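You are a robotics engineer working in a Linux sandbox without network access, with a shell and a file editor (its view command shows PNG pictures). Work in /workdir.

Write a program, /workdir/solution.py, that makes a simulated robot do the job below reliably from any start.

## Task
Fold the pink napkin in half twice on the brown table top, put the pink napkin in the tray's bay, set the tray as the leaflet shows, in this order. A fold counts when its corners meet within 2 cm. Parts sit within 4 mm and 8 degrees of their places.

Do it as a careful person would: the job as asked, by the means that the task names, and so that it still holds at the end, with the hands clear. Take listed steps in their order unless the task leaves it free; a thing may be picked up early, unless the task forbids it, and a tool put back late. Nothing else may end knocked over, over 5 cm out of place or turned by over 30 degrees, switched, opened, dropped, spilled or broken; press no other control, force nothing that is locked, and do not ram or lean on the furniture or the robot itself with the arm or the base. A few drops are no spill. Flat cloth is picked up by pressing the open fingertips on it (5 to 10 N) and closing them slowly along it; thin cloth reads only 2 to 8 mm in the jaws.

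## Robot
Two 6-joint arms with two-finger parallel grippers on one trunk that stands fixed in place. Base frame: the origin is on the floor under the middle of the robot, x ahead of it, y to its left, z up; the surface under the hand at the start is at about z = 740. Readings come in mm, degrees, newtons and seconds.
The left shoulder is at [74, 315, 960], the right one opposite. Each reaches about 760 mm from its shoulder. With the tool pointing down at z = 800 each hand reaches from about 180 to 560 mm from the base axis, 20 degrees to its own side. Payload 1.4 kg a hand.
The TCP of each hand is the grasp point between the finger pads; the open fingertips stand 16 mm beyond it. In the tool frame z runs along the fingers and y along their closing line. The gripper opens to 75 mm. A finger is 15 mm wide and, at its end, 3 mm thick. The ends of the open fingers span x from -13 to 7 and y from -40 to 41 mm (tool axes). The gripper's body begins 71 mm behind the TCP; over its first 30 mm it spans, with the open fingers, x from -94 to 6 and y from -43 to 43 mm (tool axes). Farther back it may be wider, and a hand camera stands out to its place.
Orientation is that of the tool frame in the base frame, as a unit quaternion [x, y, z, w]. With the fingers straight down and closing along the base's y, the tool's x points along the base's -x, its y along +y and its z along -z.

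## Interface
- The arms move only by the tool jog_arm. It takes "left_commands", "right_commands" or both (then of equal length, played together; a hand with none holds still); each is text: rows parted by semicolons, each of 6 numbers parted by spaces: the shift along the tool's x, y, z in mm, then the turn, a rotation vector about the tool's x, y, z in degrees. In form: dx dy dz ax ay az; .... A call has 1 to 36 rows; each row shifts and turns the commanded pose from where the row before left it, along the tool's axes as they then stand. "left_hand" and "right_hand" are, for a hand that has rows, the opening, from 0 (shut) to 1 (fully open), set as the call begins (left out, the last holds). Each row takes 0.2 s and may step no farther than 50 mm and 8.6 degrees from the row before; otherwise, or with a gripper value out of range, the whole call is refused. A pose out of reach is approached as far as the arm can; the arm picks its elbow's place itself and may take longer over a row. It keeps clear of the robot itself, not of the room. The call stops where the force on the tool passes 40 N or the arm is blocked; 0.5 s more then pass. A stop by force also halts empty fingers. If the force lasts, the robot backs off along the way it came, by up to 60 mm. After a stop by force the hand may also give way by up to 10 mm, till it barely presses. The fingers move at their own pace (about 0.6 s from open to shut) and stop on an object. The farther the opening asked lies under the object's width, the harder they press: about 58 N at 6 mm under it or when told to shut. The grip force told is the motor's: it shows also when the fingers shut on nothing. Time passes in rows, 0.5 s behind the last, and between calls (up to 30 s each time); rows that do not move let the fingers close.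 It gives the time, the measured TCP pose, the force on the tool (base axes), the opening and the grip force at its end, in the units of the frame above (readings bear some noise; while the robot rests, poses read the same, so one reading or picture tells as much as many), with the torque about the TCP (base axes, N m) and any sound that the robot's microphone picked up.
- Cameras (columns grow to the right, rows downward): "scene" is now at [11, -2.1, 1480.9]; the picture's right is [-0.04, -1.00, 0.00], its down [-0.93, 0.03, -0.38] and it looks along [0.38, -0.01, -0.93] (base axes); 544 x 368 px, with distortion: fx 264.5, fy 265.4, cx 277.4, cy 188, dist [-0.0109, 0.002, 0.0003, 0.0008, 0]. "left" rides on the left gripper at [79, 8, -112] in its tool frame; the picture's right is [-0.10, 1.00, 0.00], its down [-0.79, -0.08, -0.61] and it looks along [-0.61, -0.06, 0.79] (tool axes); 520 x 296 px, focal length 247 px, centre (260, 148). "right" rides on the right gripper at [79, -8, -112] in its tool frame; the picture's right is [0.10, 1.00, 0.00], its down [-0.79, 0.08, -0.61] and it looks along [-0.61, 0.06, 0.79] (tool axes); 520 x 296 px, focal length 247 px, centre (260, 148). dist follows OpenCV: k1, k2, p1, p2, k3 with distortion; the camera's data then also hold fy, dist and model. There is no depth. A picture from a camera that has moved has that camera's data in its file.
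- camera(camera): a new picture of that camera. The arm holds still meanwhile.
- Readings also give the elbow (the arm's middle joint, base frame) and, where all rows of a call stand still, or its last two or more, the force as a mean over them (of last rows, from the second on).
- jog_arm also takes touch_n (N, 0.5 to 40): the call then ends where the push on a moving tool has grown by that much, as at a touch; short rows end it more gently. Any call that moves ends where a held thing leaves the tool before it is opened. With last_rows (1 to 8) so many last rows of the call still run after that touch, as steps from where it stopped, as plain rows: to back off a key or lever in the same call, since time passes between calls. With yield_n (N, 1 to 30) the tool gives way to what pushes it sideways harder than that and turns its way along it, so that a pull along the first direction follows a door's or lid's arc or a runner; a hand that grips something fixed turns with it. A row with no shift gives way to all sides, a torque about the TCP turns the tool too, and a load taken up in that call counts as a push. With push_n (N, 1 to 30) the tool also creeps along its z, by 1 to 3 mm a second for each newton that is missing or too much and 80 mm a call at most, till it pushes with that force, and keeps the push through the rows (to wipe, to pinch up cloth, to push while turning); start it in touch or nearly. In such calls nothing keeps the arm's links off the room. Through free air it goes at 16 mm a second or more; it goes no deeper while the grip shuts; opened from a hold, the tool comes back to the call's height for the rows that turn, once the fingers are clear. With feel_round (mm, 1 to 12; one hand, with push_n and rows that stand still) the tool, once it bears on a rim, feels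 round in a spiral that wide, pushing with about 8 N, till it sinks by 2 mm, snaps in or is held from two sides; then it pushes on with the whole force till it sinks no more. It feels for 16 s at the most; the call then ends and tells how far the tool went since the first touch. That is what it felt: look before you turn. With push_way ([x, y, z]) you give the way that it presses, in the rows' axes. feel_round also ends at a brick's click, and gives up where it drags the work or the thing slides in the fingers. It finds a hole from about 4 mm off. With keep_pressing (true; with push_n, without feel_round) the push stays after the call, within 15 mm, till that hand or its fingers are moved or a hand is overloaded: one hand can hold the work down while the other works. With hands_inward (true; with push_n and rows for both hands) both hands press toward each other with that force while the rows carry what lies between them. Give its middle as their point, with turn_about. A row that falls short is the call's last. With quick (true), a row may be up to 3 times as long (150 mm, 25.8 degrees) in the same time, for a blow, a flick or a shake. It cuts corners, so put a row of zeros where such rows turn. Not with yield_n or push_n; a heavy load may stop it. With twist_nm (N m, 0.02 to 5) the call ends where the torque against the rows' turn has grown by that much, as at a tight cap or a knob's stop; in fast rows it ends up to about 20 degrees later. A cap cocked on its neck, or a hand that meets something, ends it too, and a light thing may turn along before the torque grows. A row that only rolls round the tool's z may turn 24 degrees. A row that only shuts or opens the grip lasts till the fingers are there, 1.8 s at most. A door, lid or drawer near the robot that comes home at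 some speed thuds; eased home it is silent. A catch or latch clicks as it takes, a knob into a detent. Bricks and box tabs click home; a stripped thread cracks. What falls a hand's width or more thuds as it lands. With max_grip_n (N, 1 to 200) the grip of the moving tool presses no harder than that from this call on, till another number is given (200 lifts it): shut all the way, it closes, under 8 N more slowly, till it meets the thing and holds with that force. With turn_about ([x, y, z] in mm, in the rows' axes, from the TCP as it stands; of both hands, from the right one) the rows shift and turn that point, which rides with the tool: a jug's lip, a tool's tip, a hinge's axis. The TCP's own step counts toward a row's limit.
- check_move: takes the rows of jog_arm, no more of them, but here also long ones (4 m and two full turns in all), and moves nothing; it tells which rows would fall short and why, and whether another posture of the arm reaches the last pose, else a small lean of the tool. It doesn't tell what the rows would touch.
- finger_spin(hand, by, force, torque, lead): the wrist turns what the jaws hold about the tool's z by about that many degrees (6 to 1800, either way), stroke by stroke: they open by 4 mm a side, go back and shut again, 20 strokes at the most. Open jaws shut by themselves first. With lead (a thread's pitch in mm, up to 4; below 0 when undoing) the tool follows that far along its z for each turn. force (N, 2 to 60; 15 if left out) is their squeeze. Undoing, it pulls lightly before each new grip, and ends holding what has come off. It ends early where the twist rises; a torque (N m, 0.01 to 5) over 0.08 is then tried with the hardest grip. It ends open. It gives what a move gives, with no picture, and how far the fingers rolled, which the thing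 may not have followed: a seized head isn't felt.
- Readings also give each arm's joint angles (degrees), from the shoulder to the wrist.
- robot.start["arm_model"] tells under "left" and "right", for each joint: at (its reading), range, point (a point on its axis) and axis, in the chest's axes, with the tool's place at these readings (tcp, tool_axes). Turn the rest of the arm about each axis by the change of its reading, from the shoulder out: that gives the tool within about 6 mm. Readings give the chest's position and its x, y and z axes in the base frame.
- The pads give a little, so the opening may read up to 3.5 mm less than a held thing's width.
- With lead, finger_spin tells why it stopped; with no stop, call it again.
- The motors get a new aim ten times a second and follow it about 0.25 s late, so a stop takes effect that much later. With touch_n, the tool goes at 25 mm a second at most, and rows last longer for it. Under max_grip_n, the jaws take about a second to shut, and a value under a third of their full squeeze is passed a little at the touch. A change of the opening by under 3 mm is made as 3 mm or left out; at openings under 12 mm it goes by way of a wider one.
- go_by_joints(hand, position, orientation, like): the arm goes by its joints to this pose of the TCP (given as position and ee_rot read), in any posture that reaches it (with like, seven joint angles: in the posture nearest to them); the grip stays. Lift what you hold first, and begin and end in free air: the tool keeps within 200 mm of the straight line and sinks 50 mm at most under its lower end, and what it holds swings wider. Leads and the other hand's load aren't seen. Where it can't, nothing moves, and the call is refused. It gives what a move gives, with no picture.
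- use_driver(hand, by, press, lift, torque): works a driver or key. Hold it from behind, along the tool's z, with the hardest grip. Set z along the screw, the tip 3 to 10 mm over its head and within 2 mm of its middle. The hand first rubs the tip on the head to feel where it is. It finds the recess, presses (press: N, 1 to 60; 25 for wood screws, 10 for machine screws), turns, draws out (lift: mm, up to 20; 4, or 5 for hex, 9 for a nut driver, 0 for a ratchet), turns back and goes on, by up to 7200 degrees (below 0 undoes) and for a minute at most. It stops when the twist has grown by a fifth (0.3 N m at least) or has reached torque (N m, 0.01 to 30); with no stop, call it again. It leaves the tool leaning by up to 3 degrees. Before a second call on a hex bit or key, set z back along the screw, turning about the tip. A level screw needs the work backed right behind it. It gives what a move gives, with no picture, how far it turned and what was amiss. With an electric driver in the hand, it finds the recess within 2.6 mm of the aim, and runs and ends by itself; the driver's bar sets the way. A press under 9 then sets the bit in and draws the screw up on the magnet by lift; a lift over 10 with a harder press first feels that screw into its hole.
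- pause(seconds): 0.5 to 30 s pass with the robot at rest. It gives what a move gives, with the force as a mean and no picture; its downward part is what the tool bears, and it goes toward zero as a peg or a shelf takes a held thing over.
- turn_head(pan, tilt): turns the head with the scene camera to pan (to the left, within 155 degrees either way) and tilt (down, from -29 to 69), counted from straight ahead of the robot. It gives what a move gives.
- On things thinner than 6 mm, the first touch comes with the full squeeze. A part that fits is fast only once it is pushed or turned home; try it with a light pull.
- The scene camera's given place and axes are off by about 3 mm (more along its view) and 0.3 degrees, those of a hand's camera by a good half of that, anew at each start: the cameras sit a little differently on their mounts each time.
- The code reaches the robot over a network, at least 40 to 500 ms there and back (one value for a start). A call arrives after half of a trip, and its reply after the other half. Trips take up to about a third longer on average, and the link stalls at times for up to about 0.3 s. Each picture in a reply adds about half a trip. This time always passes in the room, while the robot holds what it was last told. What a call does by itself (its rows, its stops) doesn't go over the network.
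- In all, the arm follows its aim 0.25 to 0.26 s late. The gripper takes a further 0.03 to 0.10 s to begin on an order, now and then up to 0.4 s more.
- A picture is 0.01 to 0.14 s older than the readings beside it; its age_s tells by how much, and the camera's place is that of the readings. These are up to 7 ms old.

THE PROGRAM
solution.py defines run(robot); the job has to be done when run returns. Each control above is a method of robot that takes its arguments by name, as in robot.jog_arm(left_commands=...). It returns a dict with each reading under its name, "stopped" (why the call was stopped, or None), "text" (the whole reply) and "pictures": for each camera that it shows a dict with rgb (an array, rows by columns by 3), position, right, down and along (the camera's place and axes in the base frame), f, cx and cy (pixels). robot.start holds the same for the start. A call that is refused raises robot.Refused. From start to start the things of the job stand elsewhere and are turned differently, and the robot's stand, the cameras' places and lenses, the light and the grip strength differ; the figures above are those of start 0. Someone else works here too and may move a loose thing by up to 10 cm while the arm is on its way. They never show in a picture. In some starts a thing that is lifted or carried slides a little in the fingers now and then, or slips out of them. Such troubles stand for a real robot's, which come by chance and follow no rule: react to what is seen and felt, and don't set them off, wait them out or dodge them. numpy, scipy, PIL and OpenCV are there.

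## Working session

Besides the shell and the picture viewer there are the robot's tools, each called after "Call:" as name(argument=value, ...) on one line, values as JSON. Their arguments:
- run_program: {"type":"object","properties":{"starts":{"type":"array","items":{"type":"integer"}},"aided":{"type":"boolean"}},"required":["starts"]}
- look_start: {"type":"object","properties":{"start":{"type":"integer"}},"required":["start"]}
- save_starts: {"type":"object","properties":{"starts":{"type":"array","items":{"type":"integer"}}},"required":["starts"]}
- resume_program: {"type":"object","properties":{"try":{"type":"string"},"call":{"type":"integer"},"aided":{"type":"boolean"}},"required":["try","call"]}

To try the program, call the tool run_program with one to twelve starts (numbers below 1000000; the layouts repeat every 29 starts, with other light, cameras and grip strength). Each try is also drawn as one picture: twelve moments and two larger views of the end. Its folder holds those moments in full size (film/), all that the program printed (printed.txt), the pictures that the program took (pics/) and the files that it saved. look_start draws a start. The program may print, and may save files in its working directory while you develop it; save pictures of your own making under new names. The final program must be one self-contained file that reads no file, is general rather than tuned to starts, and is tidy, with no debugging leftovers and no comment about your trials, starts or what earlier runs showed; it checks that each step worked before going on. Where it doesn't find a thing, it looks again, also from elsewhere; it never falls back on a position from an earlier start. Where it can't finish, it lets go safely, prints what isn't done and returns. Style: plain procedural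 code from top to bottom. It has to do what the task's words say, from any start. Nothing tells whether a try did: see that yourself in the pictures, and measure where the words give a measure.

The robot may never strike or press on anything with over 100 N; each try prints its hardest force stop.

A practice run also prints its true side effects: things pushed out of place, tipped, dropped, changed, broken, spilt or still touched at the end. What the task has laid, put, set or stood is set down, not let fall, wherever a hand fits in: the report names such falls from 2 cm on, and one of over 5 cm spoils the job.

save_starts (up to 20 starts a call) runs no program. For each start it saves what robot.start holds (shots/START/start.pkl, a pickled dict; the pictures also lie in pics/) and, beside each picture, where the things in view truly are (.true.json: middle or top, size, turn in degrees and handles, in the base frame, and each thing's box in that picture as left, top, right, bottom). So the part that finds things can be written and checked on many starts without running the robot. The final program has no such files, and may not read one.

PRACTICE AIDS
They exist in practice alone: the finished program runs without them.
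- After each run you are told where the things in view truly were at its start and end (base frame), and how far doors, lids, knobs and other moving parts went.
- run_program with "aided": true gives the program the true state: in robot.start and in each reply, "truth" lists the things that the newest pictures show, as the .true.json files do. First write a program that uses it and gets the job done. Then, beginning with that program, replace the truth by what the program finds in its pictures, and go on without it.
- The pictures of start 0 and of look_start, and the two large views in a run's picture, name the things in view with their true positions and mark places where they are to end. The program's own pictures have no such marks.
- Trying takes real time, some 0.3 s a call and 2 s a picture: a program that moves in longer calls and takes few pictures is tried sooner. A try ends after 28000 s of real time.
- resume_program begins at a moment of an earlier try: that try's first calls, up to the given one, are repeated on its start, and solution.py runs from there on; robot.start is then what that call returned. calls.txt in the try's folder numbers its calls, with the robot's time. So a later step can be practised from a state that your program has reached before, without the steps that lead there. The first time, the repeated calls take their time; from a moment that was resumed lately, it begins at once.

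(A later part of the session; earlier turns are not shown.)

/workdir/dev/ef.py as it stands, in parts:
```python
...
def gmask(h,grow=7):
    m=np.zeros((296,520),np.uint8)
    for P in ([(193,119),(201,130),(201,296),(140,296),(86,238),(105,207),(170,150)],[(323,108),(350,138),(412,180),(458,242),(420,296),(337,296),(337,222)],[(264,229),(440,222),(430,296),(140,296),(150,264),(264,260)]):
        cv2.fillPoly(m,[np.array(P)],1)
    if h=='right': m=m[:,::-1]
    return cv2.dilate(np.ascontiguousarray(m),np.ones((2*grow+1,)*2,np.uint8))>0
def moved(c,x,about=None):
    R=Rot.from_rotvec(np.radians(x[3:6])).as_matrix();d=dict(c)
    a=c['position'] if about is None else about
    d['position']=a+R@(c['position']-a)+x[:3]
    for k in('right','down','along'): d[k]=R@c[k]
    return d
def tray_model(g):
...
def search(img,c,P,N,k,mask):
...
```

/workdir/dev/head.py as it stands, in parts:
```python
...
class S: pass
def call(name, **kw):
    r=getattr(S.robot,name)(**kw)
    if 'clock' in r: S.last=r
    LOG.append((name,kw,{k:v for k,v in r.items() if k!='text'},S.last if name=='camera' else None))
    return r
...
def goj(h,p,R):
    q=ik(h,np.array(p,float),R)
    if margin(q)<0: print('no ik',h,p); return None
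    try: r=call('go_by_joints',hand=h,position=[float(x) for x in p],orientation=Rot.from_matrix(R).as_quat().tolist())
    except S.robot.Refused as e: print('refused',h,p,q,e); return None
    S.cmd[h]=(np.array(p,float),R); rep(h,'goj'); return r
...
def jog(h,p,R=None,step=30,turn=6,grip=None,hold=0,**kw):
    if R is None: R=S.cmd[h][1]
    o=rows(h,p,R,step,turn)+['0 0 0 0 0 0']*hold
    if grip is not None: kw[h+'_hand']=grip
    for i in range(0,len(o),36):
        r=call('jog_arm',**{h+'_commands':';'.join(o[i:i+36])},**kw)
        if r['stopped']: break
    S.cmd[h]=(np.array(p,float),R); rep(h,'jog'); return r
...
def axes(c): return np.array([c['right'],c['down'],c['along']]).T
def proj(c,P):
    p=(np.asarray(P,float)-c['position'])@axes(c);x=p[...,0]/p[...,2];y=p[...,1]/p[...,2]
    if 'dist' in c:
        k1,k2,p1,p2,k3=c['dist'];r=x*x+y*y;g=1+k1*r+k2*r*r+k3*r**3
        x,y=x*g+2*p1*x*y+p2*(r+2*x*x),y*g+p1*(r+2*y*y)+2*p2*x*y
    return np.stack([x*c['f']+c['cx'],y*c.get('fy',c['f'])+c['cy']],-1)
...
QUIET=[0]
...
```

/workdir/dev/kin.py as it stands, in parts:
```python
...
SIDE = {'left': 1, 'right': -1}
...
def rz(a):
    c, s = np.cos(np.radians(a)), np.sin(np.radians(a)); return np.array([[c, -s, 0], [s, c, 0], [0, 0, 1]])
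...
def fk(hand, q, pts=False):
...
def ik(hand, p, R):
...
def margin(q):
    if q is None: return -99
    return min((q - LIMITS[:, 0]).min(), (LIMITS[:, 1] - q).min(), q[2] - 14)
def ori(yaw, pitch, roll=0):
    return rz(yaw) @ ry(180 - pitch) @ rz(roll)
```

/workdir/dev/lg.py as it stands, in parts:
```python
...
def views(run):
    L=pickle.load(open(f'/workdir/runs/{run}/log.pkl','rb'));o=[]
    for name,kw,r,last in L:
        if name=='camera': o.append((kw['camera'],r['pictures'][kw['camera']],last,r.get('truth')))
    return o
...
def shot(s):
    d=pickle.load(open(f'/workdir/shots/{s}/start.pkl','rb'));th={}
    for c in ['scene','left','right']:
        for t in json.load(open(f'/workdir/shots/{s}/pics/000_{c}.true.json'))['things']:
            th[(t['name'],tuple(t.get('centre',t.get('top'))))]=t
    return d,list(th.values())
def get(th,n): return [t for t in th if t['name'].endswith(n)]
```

```bash
cd /workdir/dev; cat > cal.py <<'E'
from ef import *
G=np.array([63.7,140,101.9,102,32,-39.05,-102,19.7,30.7,16.73,132.])
def full_model(hw=20):
    P,N=tray_model(G);P=[P];N=[N]
    t=np.linspace(-130,55,40)
    for s in(1,-1):P.append(np.c_[t,t*0+s*132,t*0+hw]);N.append(np.tile([0,-s,0],(40,1)))
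    t=np.linspace(-125,125,40);P.append(np.c_[t*0-140,t,t*0+hw]);N.append(np.tile([1,0,0],(40,1)))
    return np.vstack(P),np.vstack(N)
def fit(c,h,O,tcp):
    m=gmask(h);P,N=tray_model(G);P=P+O
    g=np.log(c['rgb'][...,:2].mean(2)+10)*100
    b=cv2.GaussianBlur(g,(0,0),2.5);gy,gx=np.gradient(b);gx[m]=0;gy[m]=0
    nrm=np.maximum(1,np.hypot(gx,gy)/2);gx/=nrm;gy/=nrm
    uv=proj(c,P);T=np.cross(N,[0,0,1.]);t=proj(c,P+T*.5)-uv;n=np.c_[-t[:,1],t[:,0]];n/=np.linalg.norm(n,axis=1)[:,None]
    n*=np.sign((n*(proj(c,P+N*.5)-uv)).sum(1))[:,None]
    best=(-1,)
    A=axes(c)
    for a in np.arange(-6,6.1,.6):
      for e in np.arange(-6,6.1,.6):
        w=A[:,0]*a+A[:,1]*e;x=np.r_[np.cross(np.radians(w),tcp-c['position']),w]
        u=proj(moved(c,x,tcp),P);sc=(map_coordinates(gx,u.T[::-1],order=0)*n[:,0]+map_coordinates(gy,u.T[::-1],order=0)*n[:,1]).sum()
        if sc>best[0]:best=(sc,x)
    x=best[1];img=cv2.GaussianBlur(g,(0,0),.7)
    for k in (8,5,4,3,2,2):
        q,n,ok=search(img,moved(c,x,tcp),P,N,k,m)
        f=lambda x:np.r_[((proj(moved(c,x,tcp),P)-q)*n).sum(1)[ok],x*.02]
        r=least_squares(f,x,loss='cauchy',f_scale=k/6);x=r.x
    cov=np.linalg.inv(r.jac.T@r.jac)*.3**2
    return x,ok.sum(),np.percentile(abs(r.fun),80),cov
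if __name__=='__main__':
  D=[]
  for s in (7,11,3,22):
    O=np.array([*get(shot(s)[1],'tray')[0]['centre'][:2],740])
    for h,c,last,tr in views(f'009_start{s}'):
        tcp=np.array(last[h+'_position']);x,n,e,cov=fit(c,h,O,tcp)
        D.append((s,h,np.delete(last[h+'_joint angles'],2),tcp,Rot.from_quat(last[h+'_ee_rot']).as_matrix(),x,n,e,cov))
        if s==7:print(s,h[0],D[-1][2].round(),x.round(1),n,round(e,2),np.sqrt(np.diag(cov)).max().round(1))
  pickle.dump(D,open('cal.pkl','wb'))
E
python3 cal.py | sed 's/  */ /g'
```

```text
7 r [ 18. 52. 61. 58. 114. 78.] [ 0.6 -3.2 -1.8 -2.7 1.1 1.8] 184 0.25 0.2
7 r [ 12. 20. 94. 53. 88. -16.] [ 1.8 0.3 -2.5 -2.9 0.6 2. ] 303 0.26 0.5
7 r [ 4. 38. 65. 68. 90. 26.] [ 0. 1.6 -3.9 -2.5 0.7 2.1] 308 0.25 0.4
7 r [ -6. 29. 102. 23. 62. -65.] [ 1.7 5.2 -5.3 -2.7 0.7 1. ] 209 0.26 0.4
7 r [ 18. 42. 76. 49. 92. -54.] [ 1.9 2.8 -1.1 -3.2 0.5 2. ] 176 0.25 0.4
7 r [ 19. 3. 130. 21. 100. 79.] [ 2.2 -3.3 -6.4 -3.3 0.5 1.1] 309 0.26 0.5
7 r [ 14. 28. 107. 15. 101. -28.] [ 2. 2. -1.4 -3.2 1. 1.1] 175 0.25 0.2
7 r [ 23. 28. 84. 58. 116. 13.] [ 3.3 -2.1 -0.8 -3.1 1. 1.7] 282 0.26 0.6
7 r [ 33. 45. 59. 70. 126. 92.] [ 2.3 -3.4 0.2 -3.3 0.8 1.8] 270 0.26 0.7
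7 r [11. 71. 18. 83. 96. -9.] [-3.4 -1.7 -3.5 -2.7 0.5 1.8] 246 0.25 0.2
7 r [ 13. 41. 79. 45. 104. -12.] [20.7 3.3 15.3 -2. -2.5 1.4] 249 0.25 0.2
7 r [ 10. -10. 145. 2. 94. -7.] [ 1.8 -0.6 -3.3 -3.1 1. 0.7] 280 0.27 0.9
7 r [ 9. 66. 34. 72. 90. 8.] [ 0.5 1.3 -3.1 -2.6 0.5 2.3] 297 0.25 0.1
7 r [13. 36. 67. 70. 90. 80.] [-1.4 -2.4 -6.7 -2.6 0.1 2. ] 316 0.26 0.7
7 r [ 4. 6. 120. 27. 77. -72.] [ 1.3 1.9 -3.6 -2.9 0.8 1.3] 226 0.26 1.0
7 r [-8. 40. 68. 66. 72. 91.] [-3.9 1.7 -7.8 -2. -0. 1.9] 205 0.26 1.3
7 r [ 7. 37. 67. 65. 90. -11.] [ 1. -0.4 -3.8 -2.5 0.9 1.8] 289 0.26 0.4
7 r [ 32. 19. 113. 36. 124. 52.] [ 3.1 -3.5 -0.3 -3.3 0.6 1.9] 276 0.27 0.6
7 r [ 6. 30. 82. 53. 90. -1.] [ 1.2 -0.5 -3.3 -2.7 0.9 1.6] 309 0.26 0.3
7 r [ 7. 7. 113. 35. 88. 27.] [ 1.8 -2.2 -5.6 -3. 0.8 1.1] 294 0.25 0.7
7 r [ 15. 38. 87. 38. 112. 71.] [ 0.4 -2.9 -2.5 -2.8 1.1 1.6] 201 0.25 0.2
7 r [-1. 42. 64. 67. 70. 7.] [ 0. 1.8 -6.7 -2.4 0.4 2. ] 303 0.26 0.3
7 l [ 61. 26. 87. 24. 110. 73.] [ 4.7 -6.4 5.7 4.9 1.8 3.9] 121 1.15 3.6
7 l [ 52. 74. 35. 36. 90. -55.] [ 4.9 9.7 -15.9 6.8 -1. -5.1] 144 0.27 0.4
7 l [ 66. 43. 84. 29. 121. 18.] [ 58.5 21.9 -20.7 -2.3 -0.7 -3.3] 141 1.21 2.2
7 l [ 32. 41. 56. 46. 67. -71.] [ 5.3 1.1 -10.6 5. -1.1 -4.2] 321 0.26 1.2
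7 l [49. 32. 86. 24. 91. 3.] [ 10. 9.5 -14.3 6.8 -1.2 -4.6] 323 0.25 0.8
7 l [ 57. 39. 67. 40. 106. 88.] [-30.8 -34.6 -30.3 7. -1.2 9.7] 121 0.92 2.7
7 l [56. 36. 92. 9. 98. 32.] [-31.9 -38. -23.6 7.4 -1.6 10.3] 147 0.78 3.3
7 l [45. 33. 66. 49. 90. 45.] [ 7.1 10.8 -15.5 6.6 -0.9 -4.8] 322 0.25 1.1
7 l [ 49. 52. 60. 39. 100. -20.] [11.1 9.7 -9.6 6.8 -0.1 -4.9] 320 0.25 0.5
7 l [ 57. 48. 60. 30. 110. -40.] [ 9.2 3.7 -12.1 8.4 -0.7 -4.4] 245 0.25 0.9
```

```bash
cd /workdir/dev; cat > cal2.py <<'E'
from ef import *
D=pickle.load(open('cal.pkl','rb'))
def torques(h,q):
    p,R,(sh,el,wr,w2)=fk(h,q,True)
    g=p+R@[-40,0,-90];s=SIDE[h];ax=rz(-s*q[0])@[0,1,0];d=(w2-wr)/74
    a6=np.cross(d,ax)*s;a7=-s*R[:,2]
    ms=[((sh+el)/2,1.2),(el,.4),((el+wr)/2,.9),((wr+w2)/2,.4),(w2,.4),(g,.7)]
    T=lambda o,a,k:sum(np.cross((c-o)/1000,[0,0,-9.8*m])@a for c,m in ms[k:])
    return np.array([0,T(sh,ax,0),T(el,ax,2),T(wr,ax,3),T(w2,a6,5),T(w2,a7,5)])
def pred(h,q,z,mode):
    t=torques(h,q);dq=z[:6]*('o' in mode)+z[6:12]*t*('c' in mode)+z[18:24]*np.tanh(t/.05)*('b' in mode)
    p0,R0=fk(h,q);p,R=fk(h,q+dq)
    if 't' in mode: p=p+R@z[12:15]
    if 'r' in mode: R=R@Rot.from_rotvec(np.radians(z[15:18])).as_matrix()
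    if 'w' in mode: p=p+z[24:27]
    return np.r_[p-p0,np.degrees(Rot.from_matrix(R@R0.T).as_rotvec())]
for s in (7,11,3,22):
  for h in ('right','left'):
    d=[v for v in D if v[0]==s and v[1]==h and v[7]<.3 and v[6]>140]
    if len(d)<4: continue
    W=[np.linalg.cholesky(np.linalg.inv(v[8]+np.diag([.3]*3+[.1]*3)**2)).T for v in d]
    for mode in (('ot','otw','otc','otcw','otcbr','otcbrw') if h=='right' else ('otc',)):
        f=lambda z:np.r_[np.concatenate([w@(pred(h,v[2],z,mode)-v[5]) for v,w in zip(d,W)]),z*np.r_[[.3]*6,[2]*6,[.1]*3,[1]*3,[2]*6,[.1]*3]]
        r=least_squares(f,np.zeros(27),loss='soft_l1',f_scale=2);z=r.x
        E=np.array([pred(h,v[2],z,mode)-v[5] for v in d])
        print(s,h[0],len(d),mode,'res',np.median(abs(E),0).round(1),'off',z[:6].round(1),'t',z[12:15].round(1),*(('c',z[7:12].round(2)) if 'c' in mode else ()),*(('r',z[15:18].round(1),'b',z[19:24].round(1)) if 'b' in mode else ()),*(('w',z[24:27].round(1)) if 'w' in mode else ()))
E
python3 cal2.py | sed 's/  */ /g'
```

```text
7 r 22 ot res [0.6 0.5 0.6 0.1 0.2 0.1] off [ 0.9 0.5 -0.8 1.3 2.3 -1.5] t [-2.4 1.1 4.5]
7 r 22 otw res [0.3 0.7 0.6 0.1 0.1 0.1] off [ 0.5 -0.1 -0.2 1.4 2.2 -1.9] t [-2.2 0.7 3. ] w [ 2.9 4.1 -2.5]
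7 r 22 otc res [0.4 0.5 0.7 0.1 0.2 0.1] off [ 0.9 1. -0.4 1.4 2.2 -1.5] t [-2.1 0.8 4.6] c [-0.04 -0.15 0.42 -0.16 -0.05]
7 r 22 otcw res [0.3 0.6 0.6 0.1 0.1 0.1] off [ 0.5 0.2 -0.1 1.5 2.2 -1.9] t [-2.1 0.7 3.8] c [-0.01 -0.12 0.41 -0.05 -0.03] w [ 1.6 3.9 -2. ]
7 r 22 otcbr res [0.5 0.5 0.7 0.1 0.2 0.1] off [ 0.9 0.9 -0.4 1.2 2.2 -1.4] t [-2.2 0.8 4.6] c [-0.04 -0.12 0.46 -0.28 -0.01] r [ 0.1 0.1 -0.1] b [ 0. -0. 0.1 0. -0.2]
7 r 22 otcbrw res [0.3 0.5 0.6 0.1 0.1 0.1] off [ 0.5 0.2 0. 1.4 2.2 -1.8] t [-2.2 0.6 3.6] c [-0.01 -0.14 0.41 -0.29 -0. ] r [-0. 0.1 -0.2] b [ 0. 0. 0. 0. -0.1] w [ 1.4 3.8 -2.6]
7 l 6 otc res [0.4 1.5 1.1 0.2 0.1 0.2] off [-0.2 2.7 -2.9 2.3 1.5 -7. ] t [-3.1 3. 4.3] c [ 0.02 -0.16 3.19 -0. -0. ]
11 r 16 ot res [0.7 0.5 0.7 0.1 0.2 0.2] off [-0.7 -0.9 1.5 -1.7 -1.5 -0.8] t [-1.2 -0.7 -2.7]
11 r 16 otw res [0.4 0.6 0.3 0.1 0.1 0.1] off [-0.3 -0.4 0.9 -1.7 -1.4 -0.5] t [-1.9 -0.9 -0.6] w [-4.5 -2.6 1.9]
11 r 16 otc res [0.5 0.7 0.3 0.1 0.2 0.1] off [-0.7 -1.8 1.8 -1.6 -1.5 -0.8] t [-1.3 -0.9 -2. ] c [ 0.08 -0.04 0.08 0.39 -0.01]
11 r 16 otcw res [0.5 0.6 0.4 0.1 0.1 0.2] off [-0.4 -0.9 1. -1.2 -1.4 -0.5] t [-1.9 -0.7 -0.7] c [ 0.04 -0.11 0.49 -0.33 -0.01] w [-4.6 -2.4 -1.1]
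11 r 16 otcbr res [0.3 0.7 0.3 0.2 0.2 0.1] off [-0.7 -1.7 1.8 -1.5 -1.5 -0.7] t [-1. -1. -1.7] c [ 0.08 -0.09 0.08 -0.03 0. ] r [-0. -0.2 -0.1] b [-0. 0. 0.1 0.1 0. ]
11 r 16 otcbrw res [0.2 0.5 0.4 0.1 0.1 0.1] off [-0.3 -0.4 1. -1.4 -1.4 -0.4] t [-1.7 -0.9 0.2] c [ 0.01 -0.16 0.31 -0.84 0. ] r [-0.1 -0.1 -0. ] b [-0. 0. 0.2 0.1 0. ] w [-5.6 -2.6 1.3]
11 l 10 otc res [1.7 1.3 0.4 0.3 0.4 0.2] off [ 1. -2.3 6.3 -5.2 0.1 6.1] t [ -3.5 -0.5 -13.1] c [ 0.11 -0.44 -1.58 0.56 -0.01]
3 r 22 ot res [0.9 0.7 1.5 0.2 0.3 0.1] off [-0.9 -0.9 1.7 -2.2 -1.6 1.2] t [-1.5 -0.3 -4.3]
3 r 22 otw res [0.4 0.7 0.3 0.2 0.2 0.1] off [-0.6 -0.4 0.6 -1.8 -1.6 1.5] t [-1.9 0.3 -2.7] w [-4.9 -3.1 -0.4]
3 r 22 otc res [0.7 0.8 0.5 0.2 0.3 0.1] off [-1. -1.9 1.7 -2. -1.6 1.1] t [-1.5 0.1 -3.1] c [ 0.1 -0.01 0.38 0.51 0.05]
3 r 22 otcw res [0.5 0.8 0.4 0.2 0.1 0.1] off [-0.5 -0.5 0.3 -1.6 -1.6 1.5] t [-1.7 0.2 -1.9] c [ 0.02 -0.01 0.4 -0.64 0.01] w [-5.7 -3.7 -1.3]
3 r 22 otcbr res [0.6 0.5 0.5 0.2 0.3 0.1] off [-1. -1.6 1.6 -1.8 -1.6 1. ] t [-1.2 0.1 -3. ] c [ 0.09 -0.03 0.13 -0.08 0.01] r [-0.1 -0.3 0.1] b [-0. 0. 0.1 0.2 0.1]
3 r 22 otcbrw res [0.3 0.7 0.4 0.1 0.2 0.2] off [-0.6 -0.2 0.5 -1.7 -1.7 1.4] t [-1.3 0.5 -1.1] c [ 0. -0.04 0.09 -0.68 0. ] r [ 0.1 -0.3 0.1] b [-0. 0. 0.2 0.1 0. ] w [-5.6 -3.9 0.8]
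3 l 10 otc res [0.6 1.1 0.7 0.1 0.2 0.1] off [-0.5 0.4 -0.5 1.7 0.9 -1. ] t [-0.9 0.3 1.8] c [0.01 0.09 0.53 0.55 0.01]
22 l 6 otc res [1.2 1.1 1.5 0.2 0.1 0.3] off [ 0.9 0. 3.3 -4. 1.2 3.4] t [-4.4 0.7 -9.1] c [ 0. -0.13 -0.32 -0.64 0.03]
```

```bash
cd /workdir; cat > dev/e7.py <<'E'
def body(robot):
    QUIET[0]=1
    h='right'
    def view(p,o):
        R=ori(*o)
        if margin(ik(h,np.array(p,float),R))<1: print('skip',p,o); return
        jog(h,[*S.cmd[h][0][:2],900]);jog(h,[*p[:2],900],R);jog(h,p);call('camera',camera=h)
    jog(h,[400,-150,950],ori(20,30),grip=1)
    view([505,75,815],(62,45))
    view([570,70,850],(55,50))
    view([370,0,775],(60,35))
    view([345,-10,770],(45,20))
    view([335,135,785],(80,35))
    jog(h,[*S.cmd[h][0][:2],950]);jog(h,[380,-120,900],ori(0,0))
    h='left'
    goj(h,[380,60,950],ori(-90,45));call('camera',camera=h)
    jog('right',[380,-120,900],ori(-90,0));call('camera',camera=h)
    jog('right',[380,-120,900],ori(0,0),grip=0);jog('right',[380,-120,900],ori(90,0));call('camera',camera=h)
E
cat dev/kin.py dev/head.py dev/e7.py > solution.py
```

```text
(no output)
```

Call:
run_program(starts=[9], aided=true)

```text
start 9: the program ran to its end; ended at 51 s after 30 calls; force stops 0; side effects: none; picture: runs/010_start9/film.png
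truly, at the start (base frame, mm): pink napkin middle [475.0, -96.0, 740.0], its own corners [[310.0, 74.0, 741.0], [308.0, -250.0, 741.0], [631.0, -259.0, 742.0], [634.0, 65.0, 741.0]], 100% lying open; brown table top top [640.0, -100.0, 740.0], turned -90.0 degrees; tray's bay top [415.0, -425.0, 748.0], turned -90.0 degrees; toasting flute middle [535.0, 146.0, 799.0], turned -105.0 degrees; copper bottle sleeve middle [346.0, 203.0, 762.0], turned 100.0 degrees; slim vase middle [652.0, 219.0, 782.0], turned -82.0 degrees; toasting flute middle [363.0, 344.0, 799.0], turned -76.0 degrees; small sparkling wine bottle middle [621.0, 155.0, 832.0], turned 81.0 degrees; silk rose middle [398.0, 57.0, 750.0], turned -168.0 degrees; rose block middle [460.0, 285.0, 761.0], turned -90.0 degrees; oak toast tray middle [450.0, -425.0, 754.0], turned -90.0 degrees
truly, at the end (base frame, mm): pink napkin middle [475.0, -96.0, 740.0], its own corners [[310.0, 74.0, 741.0], [308.0, -250.0, 741.0], [631.0, -259.0, 742.0], [634.0, 65.0, 741.0]], 100% lying open; brown table top top [640.0, -100.0, 740.0], turned -90.0 degrees; tray's bay top [415.0, -425.0, 748.0], turned -90.0 degrees; toasting flute middle [535.0, 146.0, 799.0], turned -105.0 degrees; copper bottle sleeve middle [346.0, 203.0, 762.0], turned 100.0 degrees; toasting flute middle [363.0, 344.0, 799.0], turned -76.0 degrees; small sparkling wine bottle middle [621.0, 155.0, 832.0], turned 81.0 degrees; silk rose middle [398.0, 57.0, 750.0], turned -168.0 degrees; rose block middle [460.0, 285.0, 761.0], turned -90.0 degrees; oak toast tray middle [450.0, -425.0, 754.0], turned -90.0 degrees
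```

```bash
cd /workdir && ls && ls runs && ls runs/010_start9 runs/010_start9/pics && cat dev/kin.py dev/head.py
```

```text
dev
pics
runs
shots
solution.py
start0
003_start0
004_start0
005_start2
006_start1
006_start2
006_start3
007_start2
007_start4
007_start8
008_start2
008_start4
008_start8
009_start11
009_start22
009_start3
009_start7
010_start9
runs/010_start9:
calls.txt
film
film.png
log.pkl
pics
printed.txt
solution.py

runs/010_start9/pics:
000_left.json
000_left.png
000_right.json
000_right.png
000_scene.json
000_scene.png
006_right.json
006_right.png
011_right.json
011_right.png
016_right.json
016_right.png
021_right.json
021_right.png
026_right.json
026_right.png
031_left.json
031_left.png
034_left.json
034_left.png
038_left.json
038_left.png
import numpy as np
from scipy.spatial.transform import Rotation as Rot
SIDE = {'left': 1, 'right': -1}
LIMITS = np.array([[-148, 173], [-88, 118], [2, 175], [-88, 88], [2, 178], [-118, 118]], float)
def rx(a):
    c, s = np.cos(np.radians(a)), np.sin(np.radians(a)); return np.array([[1, 0, 0], [0, c, -s], [0, s, c]])
def ry(a):
    c, s = np.cos(np.radians(a)), np.sin(np.radians(a)); return np.array([[c, 0, s], [0, 1, 0], [-s, 0, c]])
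def rz(a):
    c, s = np.cos(np.radians(a)), np.sin(np.radians(a)); return np.array([[c, -s, 0], [s, c, 0], [0, 0, 1]])
FLANGE = np.array([[0, 0, 1], [0, 1, 0], [-1, 0, 0]], float)
def fk(hand, q, pts=False):
    s = SIDE[hand]
    R = rz(-s * q[0]); sh = np.array([60, 300 * s, 960.]) + R @ [20, 0, 0]
    R = R @ ry(q[1]); el = sh + R @ [0, 0, 264]
    R = R @ ry(q[2] - 90); wr = el + R @ [245, 0, 60]
    R = R @ ry(q[3]); w2 = wr + R @ [74, 0, 0]
    R = R @ rz(s * (q[4] - 90)) @ rx(-s * q[5])
    p = w2 + R @ [166.3, 0, -44]
    if pts: return p, R @ FLANGE, (sh, el, wr, w2)
    return p, R @ FLANGE
def ik(hand, p, R):
    s = SIDE[hand]
    w = p - 166.3 * R[:, 2] - 44 * R[:, 0]
    w = w - [60, 300 * s, 960]
    yaw = np.degrees(np.arctan2(w[1], w[0]))
    L = rz(-yaw) @ R @ FLANGE.T
    side = np.degrees(np.arcsin(np.clip(L[1, 0], -1, 1)))
    pitch = np.degrees(np.arctan2(-L[2, 0], L[0, 0]))
    M = rz(-side) @ ry(-pitch) @ L
    roll = np.degrees(np.arctan2(M[2, 1], M[1, 1]))
    r = np.hypot(w[0], w[1]) - 20 - 74 * np.cos(np.radians(pitch)); h = w[2] + 74 * np.sin(np.radians(pitch))
    a, b, d = 264., np.hypot(245, 60), np.hypot(r, h)
    if d >= a + b or d <= 30: return None
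    q2 = np.degrees(np.arctan2(r, h) - np.arccos((a * a + d * d - b * b) / (2 * a * d)))
    bend = 180 - np.degrees(np.arccos((a * a + b * b - d * d) / (2 * a * b)))
    q4 = bend + np.degrees(np.arctan2(60, 245))
    return np.array([-s * yaw, q2, q4, pitch - q2 - (q4 - 90), 90 + s * side, -s * roll])
def margin(q):
    if q is None: return -99
    return min((q - LIMITS[:, 0]).min(), (LIMITS[:, 1] - q).min(), q[2] - 14)
def ori(yaw, pitch, roll=0):
    return rz(yaw) @ ry(180 - pitch) @ rz(roll)
import pickle, cv2
np.set_printoptions(precision=1,suppress=True,linewidth=150)
LOG=[]
class S: pass
def call(name, **kw):
    r=getattr(S.robot,name)(**kw)
    if 'clock' in r: S.last=r
    LOG.append((name,kw,{k:v for k,v in r.items() if k!='text'},S.last if name=='camera' else None))
    return r
def save():
    pickle.dump(LOG,open('log.pkl','wb'))
def pose(h):
    return np.array(S.last[h+'_position']), Rot.from_quat(S.last[h+'_ee_rot']).as_matrix()
def goj(h,p,R):
    q=ik(h,np.array(p,float),R)
    if margin(q)<0: print('no ik',h,p); return None
    try: r=call('go_by_joints',hand=h,position=[float(x) for x in p],orientation=Rot.from_matrix(R).as_quat().tolist())
    except S.robot.Refused as e: print('refused',h,p,q,e); return None
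    S.cmd[h]=(np.array(p,float),R); rep(h,'goj'); return r
def rep(h,tag):
    p,R=pose(h);pc,Rc=S.cmd[h]
    print(tag,h,'t',S.last['clock'],'p',p,'err',p-pc,'rot',np.degrees(Rot.from_matrix(R@Rc.T).as_rotvec()),'F',S.last[h+'_ft_force'],'w',S.last[h+'_gripper_width'],S.last['stopped'],list(S.last['pictures']))
def rows(h,p,R,step=30,turn=6):
    p0,R0=S.cmd[h];p=np.array(p,float)
    rv=Rot.from_matrix(R0.T@R).as_rotvec()
    n=max(1,int(np.ceil(max(np.linalg.norm(p-p0)/step,np.degrees(np.linalg.norm(rv))/turn))))
    out=[];Rk=R0
    for k in range(n):
        d=Rk.T@(p-p0)/n; out.append(' '.join('%.3f'%x for x in [*d,*np.degrees(rv)/n])); Rk=Rk@Rot.from_rotvec(rv/n).as_matrix()
    return out
def jog(h,p,R=None,step=30,turn=6,grip=None,hold=0,**kw):
    if R is None: R=S.cmd[h][1]
    o=rows(h,p,R,step,turn)+['0 0 0 0 0 0']*hold
    if grip is not None: kw[h+'_hand']=grip
    for i in range(0,len(o),36):
        r=call('jog_arm',**{h+'_commands':';'.join(o[i:i+36])},**kw)
        if r['stopped']: break
    S.cmd[h]=(np.array(p,float),R); rep(h,'jog'); return r
def begin(robot):
    S.robot=robot;S.last=robot.start;LOG.append(('start',{},dict(robot.start),None))
    S.cmd={h:pose(h) for h in SIDE}
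def run(robot):
    begin(robot)
    try: body(robot)
    finally: save()
def nap(tag=''):
    t=[t for t in S.last['truth'] if 'napkin' in t['name']][0]
    print(tag,'NAP',t['own_corners'],t['centre'],t['top_z'],t['lies_open']); return np.array(t['own_corners'])
def thing(n):
    return [t for t in S.last['truth'] if n in t['name']]
def path2(P, **kw):
    o={h:[] for h in P}
    for k in range(len(next(iter(P.values())))):
        for h in P:
            p,R=P[h][k]; r=rows(h,p,R,1e9,1e9); o[h]+=r; S.cmd[h]=(np.array(p,float),R)
    n=len(o[h])
    for i in range(0,n,36):
        r=call('jog_arm',**{h+'_commands':';'.join(o[h][i:i+36]) for h in P},**kw)
    for h in P: rep(h,'path')
def still(h,n,grip=None,**kw):
    if grip is not None: kw[h+'_hand']=grip
    r=call('jog_arm',**{h+'_commands':';'.join(['0 0 0 0 0 0']*n)},**kw); rep(h,'still'); return r
def axes(c): return np.array([c['right'],c['down'],c['along']]).T
def proj(c,P):
    p=(np.asarray(P,float)-c['position'])@axes(c);x=p[...,0]/p[...,2];y=p[...,1]/p[...,2]
    if 'dist' in c:
        k1,k2,p1,p2,k3=c['dist'];r=x*x+y*y;g=1+k1*r+k2*r*r+k3*r**3
        x,y=x*g+2*p1*x*y+p2*(r+2*x*x),y*g+p1*(r+2*y*y)+2*p2*x*y
    return np.stack([x*c['f']+c['cx'],y*c.get('fy',c['f'])+c['cy']],-1)
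def back(c,uv,z):
    uv=np.asarray(uv,float);d=np.stack([(uv[...,0]-c['cx'])/c['f'],(uv[...,1]-c['cy'])/c.get('fy',c['f']),uv[...,0]*0+1],-1)@axes(c).T
    return c['position']+d*((z-c['position'][2])/d[...,2])[...,None]
def pic(h): return call('camera',camera=h)['pictures'][h]
def pinkmask(c):
    L=np.log(cv2.GaussianBlur(c['rgb'].astype(np.float32),(0,0),.8)+4)
    p=L[...,0]+L[...,2]-2*L[...,1]
    return (p>0.11)&(L[...,2]-L[...,1]>-0.1)&(L[...,0]-L[...,1]>0.1)
def corner(c,guess,d,z=741):
    m=cv2.morphologyEx(pinkmask(c).astype(np.uint8),cv2.MORPH_OPEN,np.ones((3,3)))
    cs=max(cv2.findContours(m,cv2.RETR_EXTERNAL,cv2.CHAIN_APPROX_NONE)[0],key=len)[:,0]
    P=back(c,cs,z)[:,:2];ok=np.linalg.norm(P-guess[:2],axis=1)<70
    P=P[ok];k=P[(P@d).argmax()];return k,P
def settle(h,p,R=None,tol=1.5,n=5):
    p=np.array(p,float)
    for k in range(n):
        e=p-pose(h)[0]
        if np.linalg.norm(e)<tol: break
        jog(h,S.cmd[h][0]+e)
QUIET=[0]
_rep=rep
def rep(h,tag):
    if not QUIET[0] or S.last['stopped']: _rep(h,tag)
```

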